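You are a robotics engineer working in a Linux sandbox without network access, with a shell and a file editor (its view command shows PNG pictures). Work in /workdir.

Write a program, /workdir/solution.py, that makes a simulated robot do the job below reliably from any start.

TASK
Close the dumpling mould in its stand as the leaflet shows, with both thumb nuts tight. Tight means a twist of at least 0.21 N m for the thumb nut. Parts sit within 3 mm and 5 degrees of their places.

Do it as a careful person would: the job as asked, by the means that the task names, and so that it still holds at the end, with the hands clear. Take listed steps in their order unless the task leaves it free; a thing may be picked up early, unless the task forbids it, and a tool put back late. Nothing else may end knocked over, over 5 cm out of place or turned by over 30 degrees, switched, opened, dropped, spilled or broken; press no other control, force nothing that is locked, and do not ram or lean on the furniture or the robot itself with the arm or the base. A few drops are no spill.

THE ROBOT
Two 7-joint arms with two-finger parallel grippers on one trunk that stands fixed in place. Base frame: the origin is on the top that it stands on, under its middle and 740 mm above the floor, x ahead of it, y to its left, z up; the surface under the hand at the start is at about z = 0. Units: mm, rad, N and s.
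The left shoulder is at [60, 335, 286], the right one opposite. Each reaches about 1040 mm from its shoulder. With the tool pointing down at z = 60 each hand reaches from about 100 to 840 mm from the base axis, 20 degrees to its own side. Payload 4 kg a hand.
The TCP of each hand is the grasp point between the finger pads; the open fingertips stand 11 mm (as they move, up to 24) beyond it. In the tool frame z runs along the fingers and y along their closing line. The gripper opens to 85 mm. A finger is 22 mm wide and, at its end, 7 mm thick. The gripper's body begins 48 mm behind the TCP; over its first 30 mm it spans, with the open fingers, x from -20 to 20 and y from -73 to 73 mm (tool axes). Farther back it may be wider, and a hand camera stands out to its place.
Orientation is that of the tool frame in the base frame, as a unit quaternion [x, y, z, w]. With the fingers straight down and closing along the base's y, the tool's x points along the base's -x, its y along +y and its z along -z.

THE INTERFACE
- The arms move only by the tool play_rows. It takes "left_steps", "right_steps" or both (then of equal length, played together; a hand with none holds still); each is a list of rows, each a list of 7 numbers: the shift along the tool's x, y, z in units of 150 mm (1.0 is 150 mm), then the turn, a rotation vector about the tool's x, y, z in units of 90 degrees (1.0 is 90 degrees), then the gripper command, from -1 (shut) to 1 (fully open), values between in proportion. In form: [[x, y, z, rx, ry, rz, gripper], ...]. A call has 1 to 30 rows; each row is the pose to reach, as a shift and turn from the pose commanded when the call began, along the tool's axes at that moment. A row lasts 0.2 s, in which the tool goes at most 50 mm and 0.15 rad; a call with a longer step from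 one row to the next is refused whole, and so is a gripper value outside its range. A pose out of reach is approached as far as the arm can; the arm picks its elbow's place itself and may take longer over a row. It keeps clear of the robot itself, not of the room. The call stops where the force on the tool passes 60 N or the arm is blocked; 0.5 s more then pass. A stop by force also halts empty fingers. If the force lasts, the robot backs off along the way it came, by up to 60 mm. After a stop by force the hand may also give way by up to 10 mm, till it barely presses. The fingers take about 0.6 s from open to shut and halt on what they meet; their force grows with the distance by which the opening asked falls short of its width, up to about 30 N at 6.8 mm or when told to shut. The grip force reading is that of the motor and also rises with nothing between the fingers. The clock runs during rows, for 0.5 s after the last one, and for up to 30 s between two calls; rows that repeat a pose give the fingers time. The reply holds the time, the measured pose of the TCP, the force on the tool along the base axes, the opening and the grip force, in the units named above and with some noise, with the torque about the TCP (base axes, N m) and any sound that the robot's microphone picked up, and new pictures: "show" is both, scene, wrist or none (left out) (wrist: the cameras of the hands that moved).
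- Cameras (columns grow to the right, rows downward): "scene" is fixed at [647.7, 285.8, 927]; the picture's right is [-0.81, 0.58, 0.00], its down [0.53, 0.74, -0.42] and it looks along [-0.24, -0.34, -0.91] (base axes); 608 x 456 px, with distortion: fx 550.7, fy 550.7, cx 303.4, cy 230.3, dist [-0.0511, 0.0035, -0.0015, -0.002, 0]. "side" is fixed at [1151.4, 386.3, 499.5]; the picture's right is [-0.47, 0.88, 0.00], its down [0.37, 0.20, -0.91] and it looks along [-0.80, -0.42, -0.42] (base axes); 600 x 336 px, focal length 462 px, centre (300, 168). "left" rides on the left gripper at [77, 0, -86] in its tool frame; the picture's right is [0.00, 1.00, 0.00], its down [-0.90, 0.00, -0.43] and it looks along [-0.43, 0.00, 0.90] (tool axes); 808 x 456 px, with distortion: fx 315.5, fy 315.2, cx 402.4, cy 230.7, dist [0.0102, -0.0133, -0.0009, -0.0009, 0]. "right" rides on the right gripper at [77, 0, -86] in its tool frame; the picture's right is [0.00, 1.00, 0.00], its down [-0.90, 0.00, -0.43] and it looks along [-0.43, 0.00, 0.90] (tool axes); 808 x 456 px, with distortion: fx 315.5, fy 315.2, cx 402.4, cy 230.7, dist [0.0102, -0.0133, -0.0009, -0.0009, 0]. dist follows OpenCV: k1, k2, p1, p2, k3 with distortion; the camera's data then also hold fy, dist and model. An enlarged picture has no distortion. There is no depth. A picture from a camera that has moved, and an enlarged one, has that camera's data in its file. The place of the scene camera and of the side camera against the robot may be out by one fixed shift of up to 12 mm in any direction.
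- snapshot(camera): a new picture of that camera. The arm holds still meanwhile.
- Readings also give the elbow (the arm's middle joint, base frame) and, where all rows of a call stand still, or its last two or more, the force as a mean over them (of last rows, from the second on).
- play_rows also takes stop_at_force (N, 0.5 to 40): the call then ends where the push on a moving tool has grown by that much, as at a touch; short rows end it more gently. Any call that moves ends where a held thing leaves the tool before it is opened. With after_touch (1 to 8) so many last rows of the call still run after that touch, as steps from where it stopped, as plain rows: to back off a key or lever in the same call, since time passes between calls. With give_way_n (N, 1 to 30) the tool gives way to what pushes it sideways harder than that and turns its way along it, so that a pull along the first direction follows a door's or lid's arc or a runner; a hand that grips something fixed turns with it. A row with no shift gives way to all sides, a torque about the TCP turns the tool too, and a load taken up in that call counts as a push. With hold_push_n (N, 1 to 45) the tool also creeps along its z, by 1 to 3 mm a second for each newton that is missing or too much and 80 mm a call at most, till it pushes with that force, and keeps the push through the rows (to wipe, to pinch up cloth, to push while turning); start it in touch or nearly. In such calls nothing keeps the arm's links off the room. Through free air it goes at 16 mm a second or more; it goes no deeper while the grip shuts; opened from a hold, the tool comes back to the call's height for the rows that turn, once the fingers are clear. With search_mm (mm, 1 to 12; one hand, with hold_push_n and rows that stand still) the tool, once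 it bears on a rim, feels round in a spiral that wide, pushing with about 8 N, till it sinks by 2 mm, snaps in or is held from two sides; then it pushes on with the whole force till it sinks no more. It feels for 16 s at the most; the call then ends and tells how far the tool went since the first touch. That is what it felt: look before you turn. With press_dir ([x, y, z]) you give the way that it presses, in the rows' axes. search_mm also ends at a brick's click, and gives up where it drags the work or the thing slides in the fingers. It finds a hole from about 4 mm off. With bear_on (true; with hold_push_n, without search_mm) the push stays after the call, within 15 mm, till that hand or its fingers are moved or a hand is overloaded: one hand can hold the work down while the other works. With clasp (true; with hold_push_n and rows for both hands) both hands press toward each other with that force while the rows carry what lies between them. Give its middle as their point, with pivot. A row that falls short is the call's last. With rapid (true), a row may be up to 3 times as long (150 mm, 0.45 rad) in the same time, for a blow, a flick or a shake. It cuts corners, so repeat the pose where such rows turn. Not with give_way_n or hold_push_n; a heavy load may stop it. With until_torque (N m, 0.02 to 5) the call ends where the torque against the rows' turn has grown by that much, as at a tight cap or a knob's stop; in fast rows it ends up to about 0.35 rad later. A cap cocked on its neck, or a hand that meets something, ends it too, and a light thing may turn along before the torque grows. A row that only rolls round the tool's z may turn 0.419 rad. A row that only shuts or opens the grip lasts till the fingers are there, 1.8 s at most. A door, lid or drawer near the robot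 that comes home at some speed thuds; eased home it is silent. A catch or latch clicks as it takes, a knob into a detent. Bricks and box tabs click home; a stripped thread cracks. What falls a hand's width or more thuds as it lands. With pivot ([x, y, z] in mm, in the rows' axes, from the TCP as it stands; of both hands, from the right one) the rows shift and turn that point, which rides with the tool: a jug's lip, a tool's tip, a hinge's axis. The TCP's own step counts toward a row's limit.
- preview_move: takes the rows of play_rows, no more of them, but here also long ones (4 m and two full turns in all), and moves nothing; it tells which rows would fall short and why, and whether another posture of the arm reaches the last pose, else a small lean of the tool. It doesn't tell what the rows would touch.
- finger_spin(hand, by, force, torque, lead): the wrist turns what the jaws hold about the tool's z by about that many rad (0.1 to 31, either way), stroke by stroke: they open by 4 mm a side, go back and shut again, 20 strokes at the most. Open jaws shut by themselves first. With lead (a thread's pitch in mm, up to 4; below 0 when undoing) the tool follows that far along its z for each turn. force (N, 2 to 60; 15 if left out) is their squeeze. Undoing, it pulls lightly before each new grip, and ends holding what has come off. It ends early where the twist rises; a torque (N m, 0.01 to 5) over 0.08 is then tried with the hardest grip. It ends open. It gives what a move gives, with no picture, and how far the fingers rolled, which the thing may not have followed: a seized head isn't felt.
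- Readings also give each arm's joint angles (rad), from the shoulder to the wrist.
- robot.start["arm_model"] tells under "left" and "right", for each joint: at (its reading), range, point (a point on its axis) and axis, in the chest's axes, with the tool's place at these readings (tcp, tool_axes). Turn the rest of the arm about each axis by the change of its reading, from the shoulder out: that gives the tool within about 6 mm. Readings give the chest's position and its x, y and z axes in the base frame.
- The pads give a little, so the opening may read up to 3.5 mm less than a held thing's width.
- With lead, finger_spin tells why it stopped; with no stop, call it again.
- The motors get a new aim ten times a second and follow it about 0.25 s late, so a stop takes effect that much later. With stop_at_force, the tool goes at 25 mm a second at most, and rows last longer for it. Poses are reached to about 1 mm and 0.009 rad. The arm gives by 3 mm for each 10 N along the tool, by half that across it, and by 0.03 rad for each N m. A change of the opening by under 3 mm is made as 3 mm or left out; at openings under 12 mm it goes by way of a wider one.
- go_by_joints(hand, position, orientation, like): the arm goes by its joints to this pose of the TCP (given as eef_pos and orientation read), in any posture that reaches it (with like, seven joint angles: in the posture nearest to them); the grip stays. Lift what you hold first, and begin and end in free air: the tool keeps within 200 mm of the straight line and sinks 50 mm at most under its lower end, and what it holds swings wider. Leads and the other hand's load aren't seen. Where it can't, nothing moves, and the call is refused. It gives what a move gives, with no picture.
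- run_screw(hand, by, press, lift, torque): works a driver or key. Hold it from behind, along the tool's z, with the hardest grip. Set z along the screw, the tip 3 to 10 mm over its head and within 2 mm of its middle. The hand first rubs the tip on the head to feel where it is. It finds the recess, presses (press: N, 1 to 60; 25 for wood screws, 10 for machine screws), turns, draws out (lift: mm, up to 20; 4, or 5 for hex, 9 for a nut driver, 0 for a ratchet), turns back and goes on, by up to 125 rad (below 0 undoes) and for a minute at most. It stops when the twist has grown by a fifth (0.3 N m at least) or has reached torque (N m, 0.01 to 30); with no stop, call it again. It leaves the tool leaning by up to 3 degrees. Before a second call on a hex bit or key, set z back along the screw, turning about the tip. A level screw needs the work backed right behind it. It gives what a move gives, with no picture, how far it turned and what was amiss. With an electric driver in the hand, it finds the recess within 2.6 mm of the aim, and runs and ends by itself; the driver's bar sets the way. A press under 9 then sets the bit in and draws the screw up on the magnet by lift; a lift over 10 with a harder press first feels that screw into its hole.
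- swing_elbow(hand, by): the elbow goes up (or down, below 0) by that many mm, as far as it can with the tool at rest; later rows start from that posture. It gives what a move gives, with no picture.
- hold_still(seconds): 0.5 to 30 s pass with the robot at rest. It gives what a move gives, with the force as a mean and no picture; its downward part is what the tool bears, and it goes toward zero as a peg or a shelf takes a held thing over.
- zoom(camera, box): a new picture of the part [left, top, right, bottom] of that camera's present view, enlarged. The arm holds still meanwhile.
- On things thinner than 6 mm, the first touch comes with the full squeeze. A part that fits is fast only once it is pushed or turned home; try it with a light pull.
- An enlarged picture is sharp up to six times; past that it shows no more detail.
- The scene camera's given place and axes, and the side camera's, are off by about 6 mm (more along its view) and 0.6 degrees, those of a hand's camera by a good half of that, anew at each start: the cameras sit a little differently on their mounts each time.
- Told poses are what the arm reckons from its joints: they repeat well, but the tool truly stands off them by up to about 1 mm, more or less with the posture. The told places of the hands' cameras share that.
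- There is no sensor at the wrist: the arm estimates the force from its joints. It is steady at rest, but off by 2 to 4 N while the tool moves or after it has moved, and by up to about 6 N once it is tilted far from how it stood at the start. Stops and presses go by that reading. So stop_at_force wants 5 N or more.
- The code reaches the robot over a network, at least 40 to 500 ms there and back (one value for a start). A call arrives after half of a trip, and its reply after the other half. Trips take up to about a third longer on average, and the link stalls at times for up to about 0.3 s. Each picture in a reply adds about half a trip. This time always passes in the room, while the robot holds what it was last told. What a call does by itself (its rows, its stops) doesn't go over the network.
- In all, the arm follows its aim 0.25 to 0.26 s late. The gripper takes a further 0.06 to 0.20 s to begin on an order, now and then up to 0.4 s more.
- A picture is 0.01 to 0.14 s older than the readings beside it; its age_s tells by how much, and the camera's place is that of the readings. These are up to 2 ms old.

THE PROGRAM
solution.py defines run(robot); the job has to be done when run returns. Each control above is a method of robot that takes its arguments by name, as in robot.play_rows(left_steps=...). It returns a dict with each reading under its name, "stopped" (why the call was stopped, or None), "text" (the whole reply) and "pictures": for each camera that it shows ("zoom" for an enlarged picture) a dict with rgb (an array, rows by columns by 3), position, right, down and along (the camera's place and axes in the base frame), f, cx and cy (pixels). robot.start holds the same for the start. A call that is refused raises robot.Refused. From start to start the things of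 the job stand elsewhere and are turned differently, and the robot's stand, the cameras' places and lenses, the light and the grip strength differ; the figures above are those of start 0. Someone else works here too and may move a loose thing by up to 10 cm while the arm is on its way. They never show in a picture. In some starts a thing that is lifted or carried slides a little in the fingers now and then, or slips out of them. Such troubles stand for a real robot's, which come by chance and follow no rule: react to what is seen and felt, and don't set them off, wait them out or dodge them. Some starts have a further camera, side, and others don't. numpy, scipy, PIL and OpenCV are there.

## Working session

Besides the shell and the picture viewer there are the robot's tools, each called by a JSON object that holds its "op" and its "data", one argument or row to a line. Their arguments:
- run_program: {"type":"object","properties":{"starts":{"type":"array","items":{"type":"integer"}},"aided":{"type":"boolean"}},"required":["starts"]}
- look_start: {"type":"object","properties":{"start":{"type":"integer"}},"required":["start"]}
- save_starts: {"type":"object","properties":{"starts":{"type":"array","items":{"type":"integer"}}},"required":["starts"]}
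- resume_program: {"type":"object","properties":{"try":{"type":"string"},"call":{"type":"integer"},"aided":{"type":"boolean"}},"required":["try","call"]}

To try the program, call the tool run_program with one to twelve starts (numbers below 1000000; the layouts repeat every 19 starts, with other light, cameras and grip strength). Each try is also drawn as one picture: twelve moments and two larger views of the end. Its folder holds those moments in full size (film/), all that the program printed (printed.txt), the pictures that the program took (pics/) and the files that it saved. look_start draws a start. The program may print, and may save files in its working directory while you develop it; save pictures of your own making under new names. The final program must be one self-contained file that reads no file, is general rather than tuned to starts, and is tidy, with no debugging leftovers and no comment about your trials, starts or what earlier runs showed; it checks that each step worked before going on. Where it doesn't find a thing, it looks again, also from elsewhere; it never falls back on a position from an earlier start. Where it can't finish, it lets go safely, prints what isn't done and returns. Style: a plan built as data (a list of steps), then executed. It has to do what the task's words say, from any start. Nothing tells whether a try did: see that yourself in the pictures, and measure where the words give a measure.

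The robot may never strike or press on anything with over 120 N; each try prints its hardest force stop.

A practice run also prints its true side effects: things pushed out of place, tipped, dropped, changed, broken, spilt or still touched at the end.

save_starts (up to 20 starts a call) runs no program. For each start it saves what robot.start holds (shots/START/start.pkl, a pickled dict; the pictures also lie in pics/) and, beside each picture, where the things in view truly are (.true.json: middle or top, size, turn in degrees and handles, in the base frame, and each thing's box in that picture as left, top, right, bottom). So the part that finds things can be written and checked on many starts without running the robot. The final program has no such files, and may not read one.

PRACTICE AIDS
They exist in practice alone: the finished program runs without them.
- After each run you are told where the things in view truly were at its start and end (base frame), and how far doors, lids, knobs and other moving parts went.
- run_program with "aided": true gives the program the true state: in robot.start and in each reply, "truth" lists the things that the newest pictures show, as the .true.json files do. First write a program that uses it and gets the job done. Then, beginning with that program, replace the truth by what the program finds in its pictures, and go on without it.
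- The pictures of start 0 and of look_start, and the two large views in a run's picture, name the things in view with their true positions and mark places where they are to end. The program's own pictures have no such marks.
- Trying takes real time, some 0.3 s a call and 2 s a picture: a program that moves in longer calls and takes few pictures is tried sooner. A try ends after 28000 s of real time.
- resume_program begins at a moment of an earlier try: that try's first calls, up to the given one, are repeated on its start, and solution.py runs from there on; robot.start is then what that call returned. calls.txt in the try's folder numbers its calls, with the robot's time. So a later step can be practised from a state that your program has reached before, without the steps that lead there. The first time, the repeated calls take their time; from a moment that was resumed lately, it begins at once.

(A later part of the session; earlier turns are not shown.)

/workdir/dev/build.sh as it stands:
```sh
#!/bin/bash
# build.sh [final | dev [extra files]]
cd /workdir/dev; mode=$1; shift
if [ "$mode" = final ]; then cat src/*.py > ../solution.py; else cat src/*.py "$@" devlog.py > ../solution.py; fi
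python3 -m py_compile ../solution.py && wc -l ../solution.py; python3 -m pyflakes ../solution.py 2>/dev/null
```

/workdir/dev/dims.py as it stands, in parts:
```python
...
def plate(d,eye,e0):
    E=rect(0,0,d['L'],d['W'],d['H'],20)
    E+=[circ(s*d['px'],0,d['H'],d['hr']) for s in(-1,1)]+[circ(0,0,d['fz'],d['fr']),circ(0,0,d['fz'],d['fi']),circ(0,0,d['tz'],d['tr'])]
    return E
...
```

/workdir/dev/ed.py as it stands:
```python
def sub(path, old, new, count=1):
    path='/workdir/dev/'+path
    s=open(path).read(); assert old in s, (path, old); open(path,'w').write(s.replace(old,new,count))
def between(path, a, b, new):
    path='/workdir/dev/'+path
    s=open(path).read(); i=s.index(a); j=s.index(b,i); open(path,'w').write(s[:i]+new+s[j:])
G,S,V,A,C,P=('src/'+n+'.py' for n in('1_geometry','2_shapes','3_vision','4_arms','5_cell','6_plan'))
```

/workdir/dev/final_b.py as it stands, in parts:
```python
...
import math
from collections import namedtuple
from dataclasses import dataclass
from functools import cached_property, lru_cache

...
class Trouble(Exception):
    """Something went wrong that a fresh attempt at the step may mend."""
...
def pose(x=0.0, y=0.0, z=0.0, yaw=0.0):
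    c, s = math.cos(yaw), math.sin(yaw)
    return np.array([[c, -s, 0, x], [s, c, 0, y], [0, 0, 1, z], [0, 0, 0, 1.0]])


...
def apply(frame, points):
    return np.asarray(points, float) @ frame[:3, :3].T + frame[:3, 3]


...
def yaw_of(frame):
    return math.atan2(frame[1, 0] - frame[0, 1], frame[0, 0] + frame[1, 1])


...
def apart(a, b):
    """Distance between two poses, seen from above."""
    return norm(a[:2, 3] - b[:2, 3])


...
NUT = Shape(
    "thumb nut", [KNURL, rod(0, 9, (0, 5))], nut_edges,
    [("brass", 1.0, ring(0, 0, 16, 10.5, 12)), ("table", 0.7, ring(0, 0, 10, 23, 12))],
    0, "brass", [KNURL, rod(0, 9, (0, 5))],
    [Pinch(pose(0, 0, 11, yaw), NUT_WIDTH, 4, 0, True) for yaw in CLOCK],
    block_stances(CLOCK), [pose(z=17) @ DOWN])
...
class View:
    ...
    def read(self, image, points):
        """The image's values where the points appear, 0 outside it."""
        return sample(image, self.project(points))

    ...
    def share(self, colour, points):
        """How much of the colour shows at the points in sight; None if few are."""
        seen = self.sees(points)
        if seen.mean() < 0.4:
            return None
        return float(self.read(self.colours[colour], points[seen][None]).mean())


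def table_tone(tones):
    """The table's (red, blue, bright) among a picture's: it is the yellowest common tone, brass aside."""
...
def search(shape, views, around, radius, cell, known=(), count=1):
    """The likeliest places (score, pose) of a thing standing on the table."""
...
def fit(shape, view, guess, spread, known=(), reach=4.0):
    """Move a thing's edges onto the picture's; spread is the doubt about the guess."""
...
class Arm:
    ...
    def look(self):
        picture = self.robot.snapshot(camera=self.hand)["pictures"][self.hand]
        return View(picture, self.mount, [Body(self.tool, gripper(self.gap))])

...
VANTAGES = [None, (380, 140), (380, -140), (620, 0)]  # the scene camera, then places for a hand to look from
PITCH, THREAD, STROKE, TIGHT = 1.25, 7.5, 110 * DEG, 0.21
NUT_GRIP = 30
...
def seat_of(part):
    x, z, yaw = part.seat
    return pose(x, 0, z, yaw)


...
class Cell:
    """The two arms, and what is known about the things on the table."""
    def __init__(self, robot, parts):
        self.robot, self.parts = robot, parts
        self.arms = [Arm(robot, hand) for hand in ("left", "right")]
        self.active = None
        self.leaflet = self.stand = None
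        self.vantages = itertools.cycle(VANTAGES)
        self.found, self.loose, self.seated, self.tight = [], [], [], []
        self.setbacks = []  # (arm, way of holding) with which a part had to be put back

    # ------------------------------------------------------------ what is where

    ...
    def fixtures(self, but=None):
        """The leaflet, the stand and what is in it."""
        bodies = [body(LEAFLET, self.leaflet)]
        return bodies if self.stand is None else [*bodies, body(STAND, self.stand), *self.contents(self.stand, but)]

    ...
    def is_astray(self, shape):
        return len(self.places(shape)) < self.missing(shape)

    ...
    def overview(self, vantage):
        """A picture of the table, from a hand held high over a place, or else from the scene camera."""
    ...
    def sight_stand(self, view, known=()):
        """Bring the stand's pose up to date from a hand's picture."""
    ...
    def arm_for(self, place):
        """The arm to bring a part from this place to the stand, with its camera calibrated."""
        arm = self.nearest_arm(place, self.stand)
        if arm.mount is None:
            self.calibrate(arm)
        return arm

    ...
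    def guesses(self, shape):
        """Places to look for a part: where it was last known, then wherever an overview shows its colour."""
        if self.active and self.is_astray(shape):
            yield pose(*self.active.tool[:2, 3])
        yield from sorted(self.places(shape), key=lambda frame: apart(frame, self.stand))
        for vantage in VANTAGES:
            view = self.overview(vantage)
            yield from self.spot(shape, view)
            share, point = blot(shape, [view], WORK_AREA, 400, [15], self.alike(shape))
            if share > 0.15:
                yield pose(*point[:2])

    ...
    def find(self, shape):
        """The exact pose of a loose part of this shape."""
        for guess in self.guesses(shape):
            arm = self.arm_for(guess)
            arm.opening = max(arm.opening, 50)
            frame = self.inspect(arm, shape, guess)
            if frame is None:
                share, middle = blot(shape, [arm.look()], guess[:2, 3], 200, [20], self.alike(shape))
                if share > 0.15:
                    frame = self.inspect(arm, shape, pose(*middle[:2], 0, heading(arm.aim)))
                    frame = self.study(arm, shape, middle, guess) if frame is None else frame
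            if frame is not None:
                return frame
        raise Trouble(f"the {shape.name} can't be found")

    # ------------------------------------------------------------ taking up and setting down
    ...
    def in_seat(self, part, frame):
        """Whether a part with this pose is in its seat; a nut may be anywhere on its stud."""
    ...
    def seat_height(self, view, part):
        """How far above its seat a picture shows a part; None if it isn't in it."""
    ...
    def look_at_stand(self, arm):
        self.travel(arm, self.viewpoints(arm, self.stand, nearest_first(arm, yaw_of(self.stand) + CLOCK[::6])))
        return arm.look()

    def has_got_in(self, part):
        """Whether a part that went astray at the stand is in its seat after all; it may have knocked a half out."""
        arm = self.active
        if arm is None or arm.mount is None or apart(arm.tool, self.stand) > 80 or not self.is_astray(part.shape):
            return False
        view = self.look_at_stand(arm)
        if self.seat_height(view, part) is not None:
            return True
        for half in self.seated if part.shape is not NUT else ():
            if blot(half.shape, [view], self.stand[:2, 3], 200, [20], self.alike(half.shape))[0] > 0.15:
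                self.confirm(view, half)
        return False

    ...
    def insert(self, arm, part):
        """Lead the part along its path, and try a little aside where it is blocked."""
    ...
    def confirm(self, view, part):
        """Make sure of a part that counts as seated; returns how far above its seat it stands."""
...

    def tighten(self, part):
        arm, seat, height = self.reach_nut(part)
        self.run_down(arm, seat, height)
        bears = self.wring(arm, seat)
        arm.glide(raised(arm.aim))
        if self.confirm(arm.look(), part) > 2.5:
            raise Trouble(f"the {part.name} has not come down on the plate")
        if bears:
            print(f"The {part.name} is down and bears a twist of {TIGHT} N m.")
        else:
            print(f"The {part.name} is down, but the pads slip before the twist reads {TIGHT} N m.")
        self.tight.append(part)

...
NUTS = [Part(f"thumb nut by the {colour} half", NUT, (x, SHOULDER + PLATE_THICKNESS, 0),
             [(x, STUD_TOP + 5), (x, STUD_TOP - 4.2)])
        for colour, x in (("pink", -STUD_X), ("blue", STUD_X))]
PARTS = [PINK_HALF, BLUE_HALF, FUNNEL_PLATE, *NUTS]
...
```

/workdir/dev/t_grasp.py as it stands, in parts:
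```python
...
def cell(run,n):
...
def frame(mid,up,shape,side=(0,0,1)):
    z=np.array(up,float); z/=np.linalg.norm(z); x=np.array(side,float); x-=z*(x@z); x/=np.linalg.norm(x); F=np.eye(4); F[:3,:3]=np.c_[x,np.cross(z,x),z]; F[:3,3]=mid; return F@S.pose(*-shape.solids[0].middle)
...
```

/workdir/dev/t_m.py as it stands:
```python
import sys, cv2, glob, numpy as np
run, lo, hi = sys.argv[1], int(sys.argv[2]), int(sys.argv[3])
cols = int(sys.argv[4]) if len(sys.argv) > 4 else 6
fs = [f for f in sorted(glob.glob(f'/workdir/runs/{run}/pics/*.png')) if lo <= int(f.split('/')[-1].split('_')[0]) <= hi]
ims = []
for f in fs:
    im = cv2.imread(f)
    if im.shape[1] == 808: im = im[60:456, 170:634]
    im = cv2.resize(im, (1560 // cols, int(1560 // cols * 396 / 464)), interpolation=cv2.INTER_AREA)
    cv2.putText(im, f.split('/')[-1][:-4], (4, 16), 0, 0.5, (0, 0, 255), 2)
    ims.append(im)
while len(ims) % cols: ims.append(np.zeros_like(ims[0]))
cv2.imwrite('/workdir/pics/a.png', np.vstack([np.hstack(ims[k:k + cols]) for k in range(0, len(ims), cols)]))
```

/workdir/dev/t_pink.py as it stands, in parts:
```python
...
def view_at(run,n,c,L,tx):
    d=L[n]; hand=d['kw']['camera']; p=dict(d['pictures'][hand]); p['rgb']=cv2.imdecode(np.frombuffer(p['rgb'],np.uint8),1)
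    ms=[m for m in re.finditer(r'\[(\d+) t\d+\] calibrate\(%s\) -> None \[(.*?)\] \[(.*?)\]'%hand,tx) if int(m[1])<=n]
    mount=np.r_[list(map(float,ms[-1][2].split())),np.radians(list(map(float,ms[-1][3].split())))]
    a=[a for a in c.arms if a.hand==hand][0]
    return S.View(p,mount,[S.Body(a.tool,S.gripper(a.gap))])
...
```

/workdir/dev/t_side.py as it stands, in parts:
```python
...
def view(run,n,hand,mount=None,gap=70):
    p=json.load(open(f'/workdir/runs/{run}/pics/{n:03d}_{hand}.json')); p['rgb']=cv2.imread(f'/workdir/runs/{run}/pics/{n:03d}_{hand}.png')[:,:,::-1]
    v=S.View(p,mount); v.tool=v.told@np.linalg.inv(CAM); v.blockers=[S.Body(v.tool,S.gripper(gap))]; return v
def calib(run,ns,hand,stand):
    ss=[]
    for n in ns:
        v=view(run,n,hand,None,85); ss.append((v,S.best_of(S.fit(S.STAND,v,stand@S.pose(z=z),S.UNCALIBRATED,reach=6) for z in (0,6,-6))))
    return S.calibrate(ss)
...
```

View /workdir/pics/a.png

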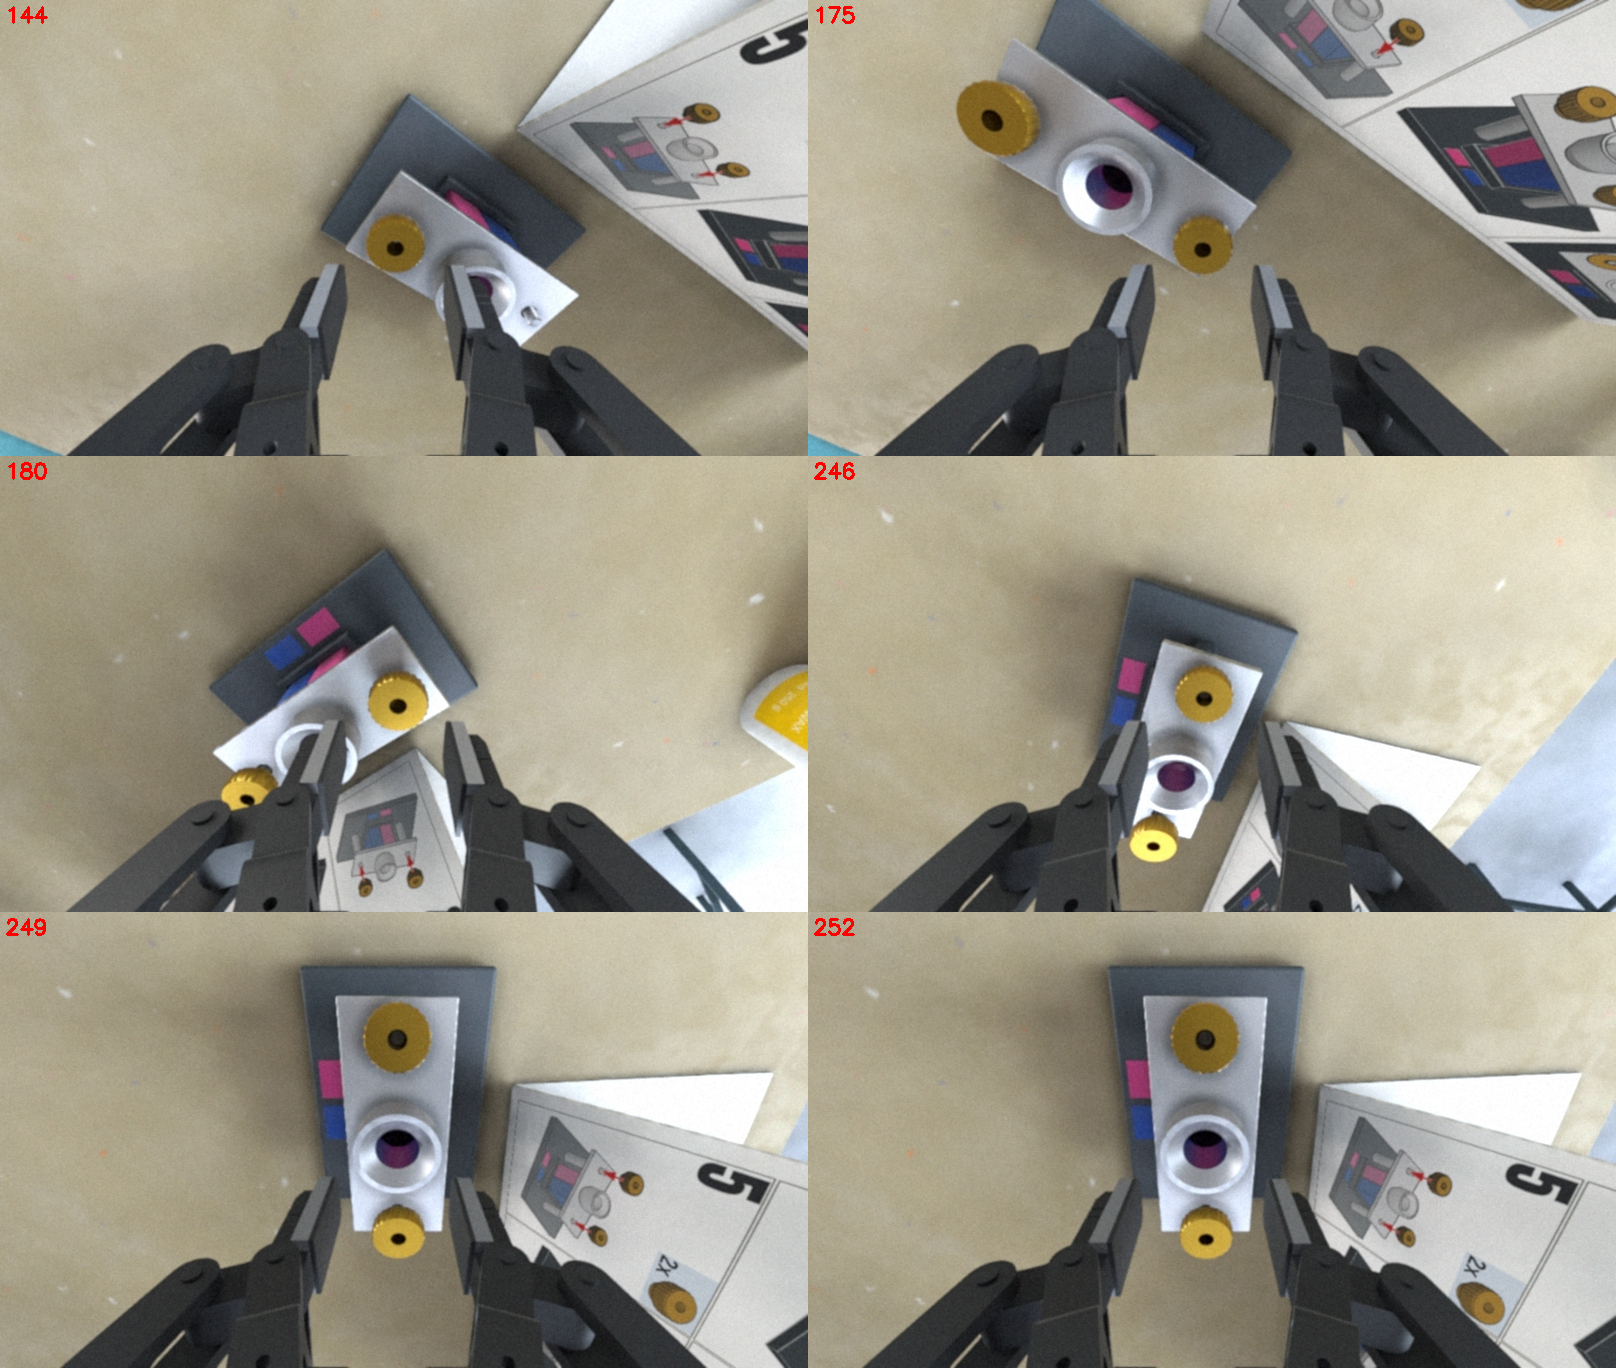

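```bash
cd /workdir/dev; cat > t_1022.py <<'E'
import sys; sys.path.insert(0,'/workdir'); import solution as S, numpy as np
from t_side import view,calib
run='039_start1022'
mount,stand,mis=calib(run,(15,19,22),'right',S.pose(658,-89,0,179*S.DEG)); print(mount,mis,stand[:3,3])
c=S.Cell.__new__(S.Cell); c.leaflet=S.pose(459,-220,0,-178*S.DEG); c.stand=stand; c.parts=S.PARTS; c.loose=[]; c.arms=[]
for n,gap,has in ((210,39,1),(287,40,1),(290,40,0),(293,50,0)):
    c.seated=[p for p in S.PARTS if has or p is not S.NUTS[0]]
    v=view(run,n,'right',mount,gap); r=c.sight_stand(v); print(n,'stand',r.frame[:3,3],S.yaw_of(r.frame)/S.DEG,round(r.quality,2),r.count)
    part=S.NUTS[0]; seat=c.stand@S.seat_of(part)
    for z in (0,4,8):
        r=S.fit(S.NUT,v,seat@S.pose(z=z),S.IN_SEAT,c.fixtures(but=part),reach=3)
        top=[p for p in S.NUT.probes[0][2]]
        print('   ',z,(np.linalg.inv(seat)@r.frame)[:3,3],round(r.quality,2),r.count,v.share('brass',S.apply(r.frame,top)),c.in_seat(part,r.frame))
    print('   ->',c.seat_height(v,part))
    t=np.log(v.rgb+8); tones=np.dstack([t[...,0]-t[...,1],t[...,2]-t[...,1],t[...,1]]); print('   table',S.table_tone(tones[::4,::4].reshape(-1,3)),'nut',v.read(tones.astype(np.float32),S.apply(seat,top)[None]).mean(1))
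E
python3 t_1022.py
```

```text
[ 2.29  0.02  3.38 -0.   -0.    0.  ] 0.6674276742536787 [656.82 -89.47  -0.  ]
210 stand [655.7  -86.77  -0.03] 178.57761179740845 0.84 131
    0 [0.2  0.8  4.34] 0.71 57 1.0 True
    4 [-0.19  0.27  5.48] 0.7 56 1.0 True
    8 [-0.49 -0.15  6.41] 0.69 55 1.0 True
   -> 4.342170170125485
   table [ 0.05 -0.15  5.11] nut [[ 0.17 -0.86  5.13]]
287 stand [654.2  -87.1    0.02] 178.0134389942626 0.67 111
    0 [ 0.02 -0.11 -0.01] 0.17 14 0.8228922486305237 True
    4 [0.18 0.13 4.75] 0.15 12 0.5613460540771484 True
    8 [0.03 0.61 8.67] 0.31 25 0.5 True
   -> None
   table [ 0.04 -0.14  5.24] nut [[ 0.17 -0.74  4.98]]
290 stand [657.76 -87.87   0.04] 178.12214976748294 0.86 116
    0 [-0.23  0.13 -1.39] 0.91 73 1.0 True
    4 [-0.54  0.25  1.01] 0.9 72 1.0 True
    8 [-0.94 -0.    4.71] 0.6 48 1.0 True
   -> -1.3926354151335403
   table [ 0.04 -0.15  5.14] nut [[ 0.21 -0.92  4.67]]
293 stand [657.94 -87.76   0.02] 178.10457218772765 0.9 128
    0 [-0.26  0.18 -0.32] 1.0 80 1.0 True
    4 [-0.46  0.18  1.41] 0.89 71 1.0 True
    8 [-0.69  0.11  3.41] 0.74 59 1.0 True
   -> -0.32122408118243584
   table [ 0.04 -0.15  5.14] nut [[ 0.21 -0.92  4.66]]
```

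```bash
cd /workdir/dev; cp -r src src_v8; python3 - <<'E'
from ed import *
sub(G,"from collections import namedtuple\n","from collections import namedtuple\nfrom contextlib import suppress\n")
sub(C,"PITCH, THREAD, STROKE, TIGHT =","SEARCHES = 2  # fruitless searches of the whole table for one kind of part\nPITCH, THREAD, STROKE, TIGHT =")
sub(C,"""        self.setbacks = []  # (arm, way of holding) with which a part had to be put back
""","""        self.setbacks = []  # (arm, way of holding) with which a part had to be put back
        self.lost = []  # the shape sought in each fruitless search
""")
sub(C,"""        for vantage in VANTAGES:
            view = self.overview(vantage)
            yield from""","""        for vantage in VANTAGES if self.lost.count(shape) < SEARCHES else ():
            view = self.overview(vantage)
            yield from""")
sub(C,"""        raise Trouble(f"the {shape.name} can't be found")
""","""        self.lost.append(shape)
        raise Trouble(f"the {shape.name} can't be found")
""")
sub(C,"""        arm = self.active
        if arm is None or arm.mount is None or apart(arm.tool, self.stand) > 80 or not self.is_astray(part.shape):
            return False
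        view = self.look_at_stand(arm)
""","""        arm = self.active
        at_stand = arm is not None and arm.mount is not None and apart(arm.tool, self.stand) < 80
        if not (self.is_astray(part.shape) and (at_stand or part.shape in self.lost)):
            return False
        view = self.look_at_stand(arm if at_stand else self.arm_for(self.stand))
        with suppress(Trouble):  # the stray part may hide the stand
            self.sight_stand(view)
""")
sub(C,"""    def tighten(self, part):
""","""    def is_down(self, view, part):
        \"\"\"Whether a picture shows a nut down on the plate.\"\"\"
        self.sight_stand(view)
        height = self.seat_height(view, part)
        return height is not None and height < 2.5

    def tighten(self, part):
""")
sub(C,"""        if self.confirm(arm.look(), part) > 2.5:
""","""        if not (self.is_down(arm.look(), part) or self.is_down(self.look_at_stand(arm), part)):
""")
E
./build.sh final; awk 'length>120{print FILENAME": "FNR": "length}' ../solution.py; diff final_b.py ../solution.py
cat > t_got.py <<'E'
import sys,re,glob,pickle; sys.path.insert(0,'/workdir'); import solution as S, numpy as np
from t_grasp import cell
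from t_pink import view_at
names={p.name:p for p in S.PARTS}
for f in sorted(glob.glob('/workdir/runs/03[24]_*')+glob.glob('/workdir/runs/029_*')):
    run=f.split('/')[-1]; tx=open(f+'/trace.txt').read(); lines=tx.split('\n')
    for m in re.finditer(r'\[(\d+) t\d+\] has_got_in\((.*?)\) -> (\w+)',tx):
        n=int(m[1]); 
        if not re.search(r'\[%d t\d+\] reach'%(n-1),tx[:m.start()][-1500:]): continue
        c,L=cell(run,n)
        if L[n]['call']!='snapshot': continue
        part=names[m[2]]; c.seated=S.PARTS[:S.PARTS.index(part)]; v=view_at(run,n,c,L,tx); old=c.stand
        t=[x for x in L[n]['truth'] if 'stand' in x['name']][0]['centre']
        try: r=c.sight_stand(v); q=round(r.quality,2)
        except S.Trouble: q=None
        print(run,n,m[2],m[3],'now',c.seat_height(v,part) is not None,'q',q,'shift',round(S.apart(old,c.stand),1),'err',(c.stand[:2,3]-t[:2]).round(1))
E
timeout 200 python3 t_got.py
```

```text
1823 ../solution.py
9a10
> from contextlib import suppress
1016a1018
> SEARCHES = 2  # fruitless searches of the whole table for one kind of part
1097a1100
>         self.lost = []  # the shape sought in each fruitless search
1310c1313
<         for vantage in VANTAGES:
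---
>         for vantage in VANTAGES if self.lost.count(shape) < SEARCHES else ():
1375a1379
>         self.lost.append(shape)
1549c1553,1554
<         if arm is None or arm.mount is None or apart(arm.tool, self.stand) > 80 or not self.is_astray(part.shape):
---
>         at_stand = arm is not None and arm.mount is not None and apart(arm.tool, self.stand) < 80
>         if not (self.is_astray(part.shape) and (at_stand or part.shape in self.lost)):
1551c1556,1558
<         view = self.look_at_stand(arm)
---
>         view = self.look_at_stand(arm if at_stand else self.arm_for(self.stand))
>         with suppress(Trouble):  # the stray part may hide the stand
>             self.sight_stand(view)
1704a1712,1717
>     def is_down(self, view, part):
>         """Whether a picture shows a nut down on the plate."""
>         self.sight_stand(view)
>         height = self.seat_height(view, part)
>         return height is not None and height < 2.5
> 
1710c1723
<         if self.confirm(arm.look(), part) > 2.5:
---
>         if not (self.is_down(arm.look(), part) or self.is_down(self.look_at_stand(arm), part)):
029_start10 20 pink half False now False q 0.86 shift 1.0 err [-0.5 -0.2]
029_start10 42 pink half False now False q 0.89 shift 0.9 err [-0.5 -0.1]
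029_start10 143 blue half False now False q 0.7 shift 2.5 err [-0.7 -0.6]
029_start11 19 pink half False now False q 0.82 shift 3.4 err [0.4 0.4]
029_start11 40 pink half False now False q 0.84 shift 3.5 err [0.3 0.2]
029_start11 206 thumb nut by the pink half False now False q 0.89 shift 0.3 err [1.2 0.4]
029_start11 255 thumb nut by the pink half True now True q 0.87 shift 0.6 err [1.  0.3]
029_start11 255 thumb nut by the blue half False now False q 0.84 shift 0.5 err [1.  0.2]
029_start11 554 thumb nut by the pink half True now True q 0.83 shift 0.5 err [1.  0.3]
029_start11 1365 thumb nut by the pink half True now True q 0.87 shift 0.1 err [1.  0.3]
029_start11 1371 thumb nut by the pink half True now True q 0.89 shift 0.2 err [1.  0.4]
029_start11 1377 thumb nut by the pink half True now True q 0.87 shift 0.2 err [0.9 0.2]
029_start11 1383 thumb nut by the pink half True now True q 0.87 shift 0.2 err [1.  0.3]
029_start2 20 pink half False now False q 0.86 shift 4.1 err [-0.2 -0.3]
029_start2 40 pink half False now False q 0.81 shift 4.1 err [-0.3 -0.3]
029_start2 123 blue half True now True q 0.82 shift 0.5 err [-0.4 -0.5]
029_start2 123 funnel plate False now False q 0.9 shift 0.5 err [-0.4 -0.5]
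029_start2 147 funnel plate False now False q 0.89 shift 0.5 err [-0.3 -0.2]
029_start231 21 pink half False now False q 0.84 shift 2.5 err [ 1.  -0.2]
029_start231 77 blue half False now False q 0.92 shift 0.2 err [ 1.  -0.5]
029_start231 200 thumb nut by the pink half False now False q 0.97 shift 0.3 err [ 1.7 -0.2]
029_start231 296 thumb nut by the pink half False now False q 0.99 shift 0.4 err [ 1.7 -0.3]
029_start231 384 thumb nut by the blue half False now False q 0.99 shift 0.7 err [ 1.6 -0.2]
029_start232 18 pink half False now False q 0.85 shift 2.5 err [-0.1 -0.1]
029_start232 41 pink half False now False q 0.77 shift 2.5 err [-0.1  0.1]
029_start232 128 blue half False now False q 0.9 shift 0.2 err [-0.1  0.2]
029_start237 18 pink half False now False q 0.87 shift 0.5 err [0.7 0.3]
029_start237 36 pink half False now False q 0.79 shift 0.3 err [0.8 0.5]
029_start239 18 pink half False now False q 0.8 shift 3.1 err [ 0.6 -0.4]
029_start239 39 pink half False now False q 0.8 shift 3.1 err [ 0.7 -0.5]
029_start239 77 pink half False now False q 0.8 shift 3.2 err [ 0.7 -0.4]
029_start239 168 pink half False now False q 0.68 shift 3.0 err [ 0.5 -0.5]
029_start239 203 pink half False now False q 0.7 shift 3.3 err [ 0.7 -0.3]
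029_start239 238 pink half False now False q 0.83 shift 3.1 err [ 0.4 -0.3]
029_start239 429 funnel plate False now False q 0.84 shift 0.3 err [ 0.5 -0.5]
029_start239 463 funnel plate False now False q 0.8 shift 0.2 err [ 0.5 -0.3]
029_start239 544 thumb nut by the pink half False now False q 0.79 shift 0.2 err [ 0.3 -0.4]
029_start242 19 pink half False now False q 0.88 shift 4.7 err [-0.3 -0.7]
029_start242 71 blue half False now False q 0.84 shift 0.1 err [-0.1 -0.6]
029_start3 20 pink half False now False q 0.89 shift 7.2 err [ 0.6 -0.4]
029_start3 42 pink half False now False q 0.85 shift 7.0 err [ 0.5 -0.3]
029_start3 196 funnel plate False now False q 0.88 shift 3.2 err [ 1.2 -0.7]
029_start3 311 thumb nut by the blue half False now False q 0.99 shift 0.2 err [ 1.5 -0.9]
029_start7 21 pink half False now False q 0.81 shift 4.1 err [-0.4  0.5]
029_start7 52 pink half False now False q 0.87 shift 4.6 err [-0.1  0.8]
029_start7 108 blue half False now False q 0.86 shift 0.4 err [0.2 0.4]
029_start7 177 funnel plate False now False q 0.8 shift 2.9 err [-0.9  0.3]
032_start300 20 pink half False now False q 0.82 shift 3.2 err [ 0.3 -0.7]
032_start300 70 blue half False now False q 0.81 shift 0.1 err [ 0.3 -1. ]
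032_start300 168 funnel plate False now False q 0.8 shift 0.3 err [ 0.2 -1. ]
032_start301 17 pink half False now False q 0.88 shift 1.1 err [-0.2 -0.4]
032_start301 48 pink half False now False q 0.82 shift 1.2 err [ 0.2 -0.3]
032_start301 213 blue half False now False q 0.86 shift 0.2 err [0.9 0.7]
032_start301 303 funnel plate False now False q 0.85 shift 1.2 err [ 0.3 -0. ]
032_start301 415 funnel plate False now False q 0.89 shift 0.2 err [0.6 0. ]
032_start302 20 pink half False now False q 0.87 shift 2.1 err [-0.  -1.1]
032_start302 47 pink half False now False q 0.85 shift 2.7 err [-0.  -0.4]
032_start302 179 blue half False now False q 0.82 shift 0.2 err [-0.1 -0.9]
032_start302 258 funnel plate False now False q 0.95 shift 0.4 err [-0.3 -0.6]
032_start302 306 thumb nut by the pink half False now False q 0.88 shift 0.3 err [-0.4 -0.9]
032_start302 403 thumb nut by the pink half False now False q 0.97 shift 0.1 err [-0.2 -0.7]
032_start303 19 pink half False now False q 0.89 shift 8.5 err [0.7 0.2]
032_start303 97 blue half False now False q 0.9 shift 3.2 err [-0.5 -0. ]
032_start303 207 thumb nut by the pink half False now False q 0.97 shift 0.4 err [0.8 0.4]
032_start303 230 thumb nut by the pink half False now False q 0.96 shift 0.8 err [0.9 0. ]
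032_start304 19 pink half False now False q 0.91 shift 1.5 err [-0.2  0.6]
032_start304 100 blue half False now False q 0.94 shift 0.3 err [-0.3  0.4]
032_start304 269 thumb nut by the blue half False now False q 0.99 shift 0.4 err [-0.5 -0.3]
032_start305 19 pink half False now False q 0.85 shift 1.7 err [0.2 0.8]
032_start305 43 pink half False now False q 0.77 shift 2.3 err [0.3 0.2]
032_start305 109 blue half False now False q 0.87 shift 0.3 err [0.4 0.5]
032_start306 18 pink half False now False q 0.91 shift 3.4 err [0.2 0.5]
032_start306 37 pink half False now False q 0.87 shift 3.6 err [0.1 0.2]
032_start306 92 blue half False now False q 0.86 shift 0.1 err [0.2 0.4]
032_start306 174 blue half False now False q 0.87 shift 0.0 err [0.5 0.5]
032_start306 271 funnel plate False now False q 0.92 shift 0.1 err [0.4 0.1]
032_start306 411 thumb nut by the pink half False now False q 0.96 shift 0.1 err [0.4 0.5]
032_start308 21 pink half False now False q 0.87 shift 2.8 err [-0.1 -1.2]
032_start308 43 pink half False now False q 0.86 shift 2.9 err [-0.4 -1.2]
032_start308 106 blue half False now False q 0.88 shift 0.4 err [ 0.1 -1.1]
032_start308 258 thumb nut by the blue half False now False q 0.9 shift 0.1 err [ 0.2 -0.1]
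032_start309 19 pink half False now False q 0.88 shift 2.6 err [-0.2  1.5]
032_start309 102 blue half False now False q 0.91 shift 0.4 err [-0.4  1.6]
032_start309 246 thumb nut by the pink half False now False q 0.97 shift 0.2 err [-0.   0.9]
032_start310 18 pink half False now False q 0.87 shift 1.6 err [0.1 0. ]
032_start310 119 blue half False now False q 0.72 shift 0.1 err [ 0.1 -0.3]
032_start310 138 blue half False now False q 0.8 shift 0.5 err [-0.2 -0.6]
032_start310 157 blue half False now False q 0.71 shift 0.5 err [0.  0.1]
032_start310 178 blue half False now False q 0.71 shift 0.2 err [ 0.  -0.2]
032_start310 198 blue half False now False q 0.77 shift 0.3 err [-0.1 -0.5]
032_start310 217 blue half False now False q 0.71 shift 0.5 err [0.1 0.1]
032_start310 239 blue half False now False q 0.7 shift 0.3 err [ 0.2 -0.1]
032_start310 259 blue half False now False q 0.74 shift 0.3 err [-0.  -0.5]
032_start310 280 blue half False now False q 0.76 shift 0.5 err [-0.2 -0.5]
032_start310 300 blue half False now False q 0.78 shift 0.4 err [-0.2 -0.5]
032_start310 320 blue half False now False q 0.71 shift 0.4 err [-0.2 -0.4]
032_start311 18 pink half False now False q 0.84 shift 2.8 err [ 0.9 -1.7]
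032_start311 38 pink half False now False q 0.68 shift 3.1 err [ 1.1 -2.3]
032_start311 125 blue half False now False q 0.61 shift 0.1 err [ 1.1 -2.1]
032_start311 201 funnel plate False now False q 0.81 shift 0.2 err [ 0.1 -1.1]
032_start311 409 thumb nut by the pink half False now False q 0.77 shift 0.5 err [ 0.2 -1.2]
032_start311 448 thumb nut by the pink half False now False q 0.81 shift 0.3 err [ 0.1 -1.1]
032_start311 552 thumb nut by the blue half False now False q 0.85 shift 0.8 err [ 0.3 -0.4]
034_start307 18 pink half False now False q 0.85 shift 4.0 err [1.2 0.2]
034_start400 19 pink half False now False q 0.82 shift 3.1 err [0.9 1.1]
034_start400 58 pink half False now False q 0.84 shift 3.0 err [1. 1.]
034_start400 190 blue half False now False q 0.86 shift 0.0 err [1.  0.2]
034_start401 21 pink half False now False q 0.88 shift 1.2 err [0.5 1.3]
034_start402 18 pink half False now False q 0.85 shift 1.0 err [ 1.9 -0. ]
034_start403 22 pink half False now False q 0.83 shift 2.8 err [ 1.4 -0.5]
034_start404 19 pink half False now False q 0.82 shift 4.7 err [ 0.2 -1. ]
034_start405 18 pink half False now False q 0.86 shift 4.5 err [0.8 0.4]
034_start406 20 pink half False now False q 0.87 shift 3.3 err [0.8 1. ]
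034_start407 22 pink half False now False q 0.91 shift 2.6 err [-1.3  2.2]
Traceback (most recent call last):
  File "/workdir/dev/t_got.py", line 12, in <module>
    part=names[m[2]]; c.seated=S.PARTS[:S.PARTS.index(part)]; v=view_at(run,n,c,L,tx); old=c.stand
                                                                ~~~~~~~^^^^^^^^^^^^^^
  File "/workdir/dev/t_pink.py", line 6, in view_at
    mount=np.r_[list(map(float,ms[-1][2].split())),np.radians(list(map(float,ms[-1][3].split())))]
                               ~~^^^^
IndexError: list index out of range
```

```bash
cd /workdir; sed -n 20,75p runs/039_start1015/calls.txt | awk '{printf "%s:%s:%s ", $1,$2,substr($4,1,4)}'; echo; python3 dev/t_m.py 039_start1015 40 105 5
```

```text
20:25.2:prev 21:28.2:play 22:28.3:snap 23:30.4:prev 24:35.2:play 25:38.8:play 26:39.7:play 27:40.7:play 28:41.6:play 29:41.8:prev 30:45.8:play 31:46.8:play 32:46.8:snap 33:48.0:prev 34:50.8:play 35:50.8:snap 36:52.1:prev 37:54.9:play 38:54.9:snap 39:56.1:prev 40:60.1:play 41:61.1:play 42:62.0:play 43:62.7:prev 44:67.5:play 45:70.0:play 46:71.0:play 47:72.0:play 48:72.9:play 49:73.0:snap 50:76.6:prev 51:77.9:play 52:78.0:snap 53:79.0:play 54:81.4:play 55:81.5:snap 56:83.2:play 57:84.6:play 58:86.2:prev 59:90.9:play 60:92.5:play 61:92.6:snap 62:94.1:play 63:94.2:snap 64:95.3:play 65:97.2:play 66:98.6:play 67:99.8:play 68:100.9:play 69:101.0:snap 70:102.1:play 71:102.2:snap 72:103.3:play 73:104.2:play 74:105.2:play 75:106.8:play 
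```

View /workdir/pics/a.png

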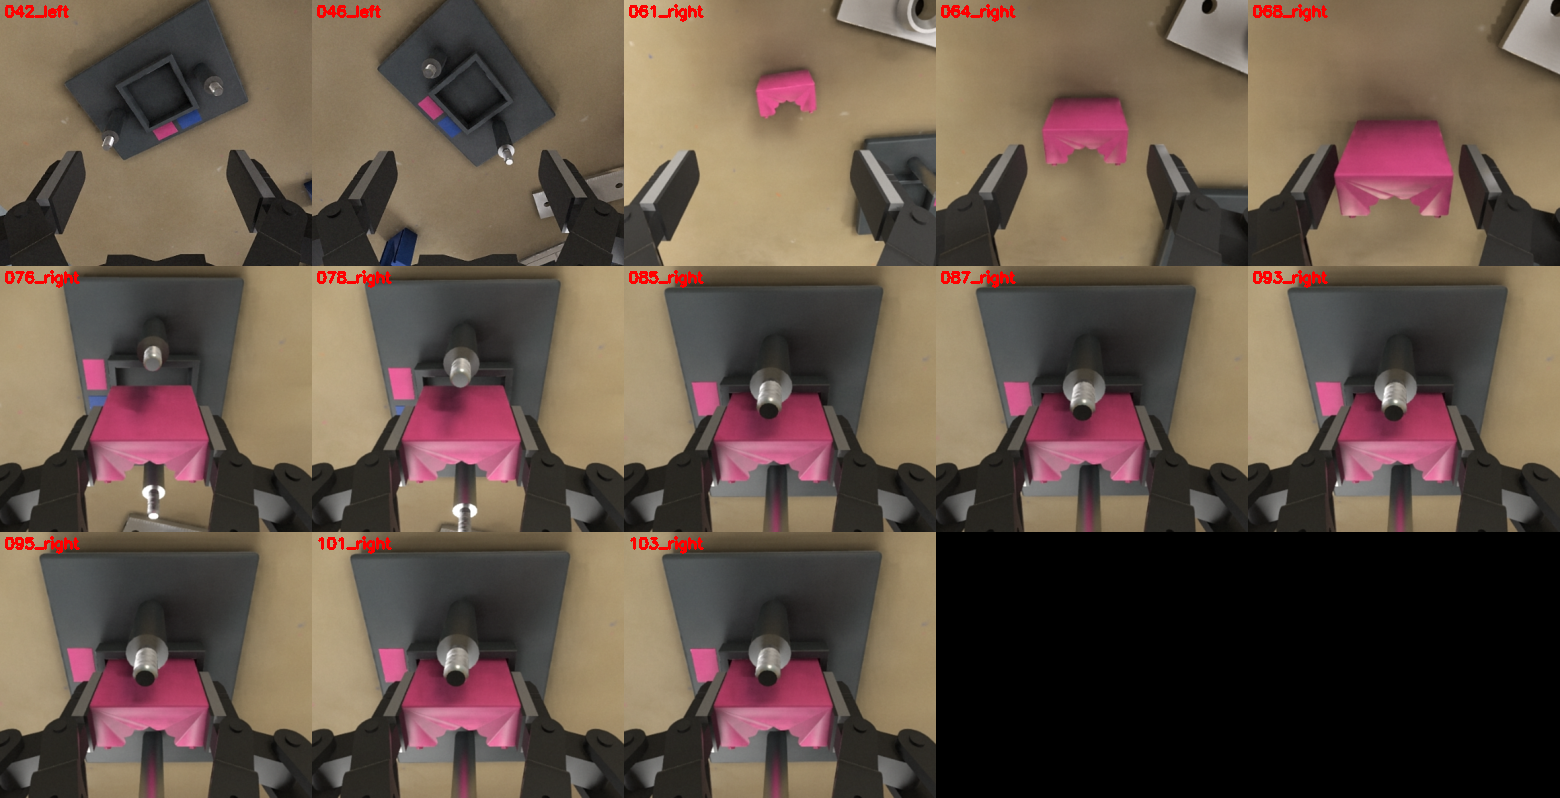

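```bash
cd /workdir && cp solution.py dev/final_c.py && python3 -m pyflakes solution.py; wc -l solution.py; diff dev/final_b.py solution.py; ls runs | tail -5
```

```text
1823 solution.py
9a10
> from contextlib import suppress
1016a1018
> SEARCHES = 2  # fruitless searches of the whole table for one kind of part
1097a1100
>         self.lost = []  # the shape sought in each fruitless search
1310c1313
<         for vantage in VANTAGES:
---
>         for vantage in VANTAGES if self.lost.count(shape) < SEARCHES else ():
1375a1379
>         self.lost.append(shape)
1549c1553,1554
<         if arm is None or arm.mount is None or apart(arm.tool, self.stand) > 80 or not self.is_astray(part.shape):
---
>         at_stand = arm is not None and arm.mount is not None and apart(arm.tool, self.stand) < 80
>         if not (self.is_astray(part.shape) and (at_stand or part.shape in self.lost)):
1551c1556,1558
<         view = self.look_at_stand(arm)
---
>         view = self.look_at_stand(arm if at_stand else self.arm_for(self.stand))
>         with suppress(Trouble):  # the stray part may hide the stand
>             self.sight_stand(view)
1704a1712,1717
>     def is_down(self, view, part):
>         """Whether a picture shows a nut down on the plate."""
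>         self.sight_stand(view)
>         height = self.seat_height(view, part)
>         return height is not None and height < 2.5
> 
1710c1723
<         if self.confirm(arm.look(), part) > 2.5:
---
>         if not (self.is_down(arm.look(), part) or self.is_down(self.look_at_stand(arm), part)):
039_start1019
039_start1020
039_start1021
039_start1022
039_start1023
python3.13: No module named pyflakes
```

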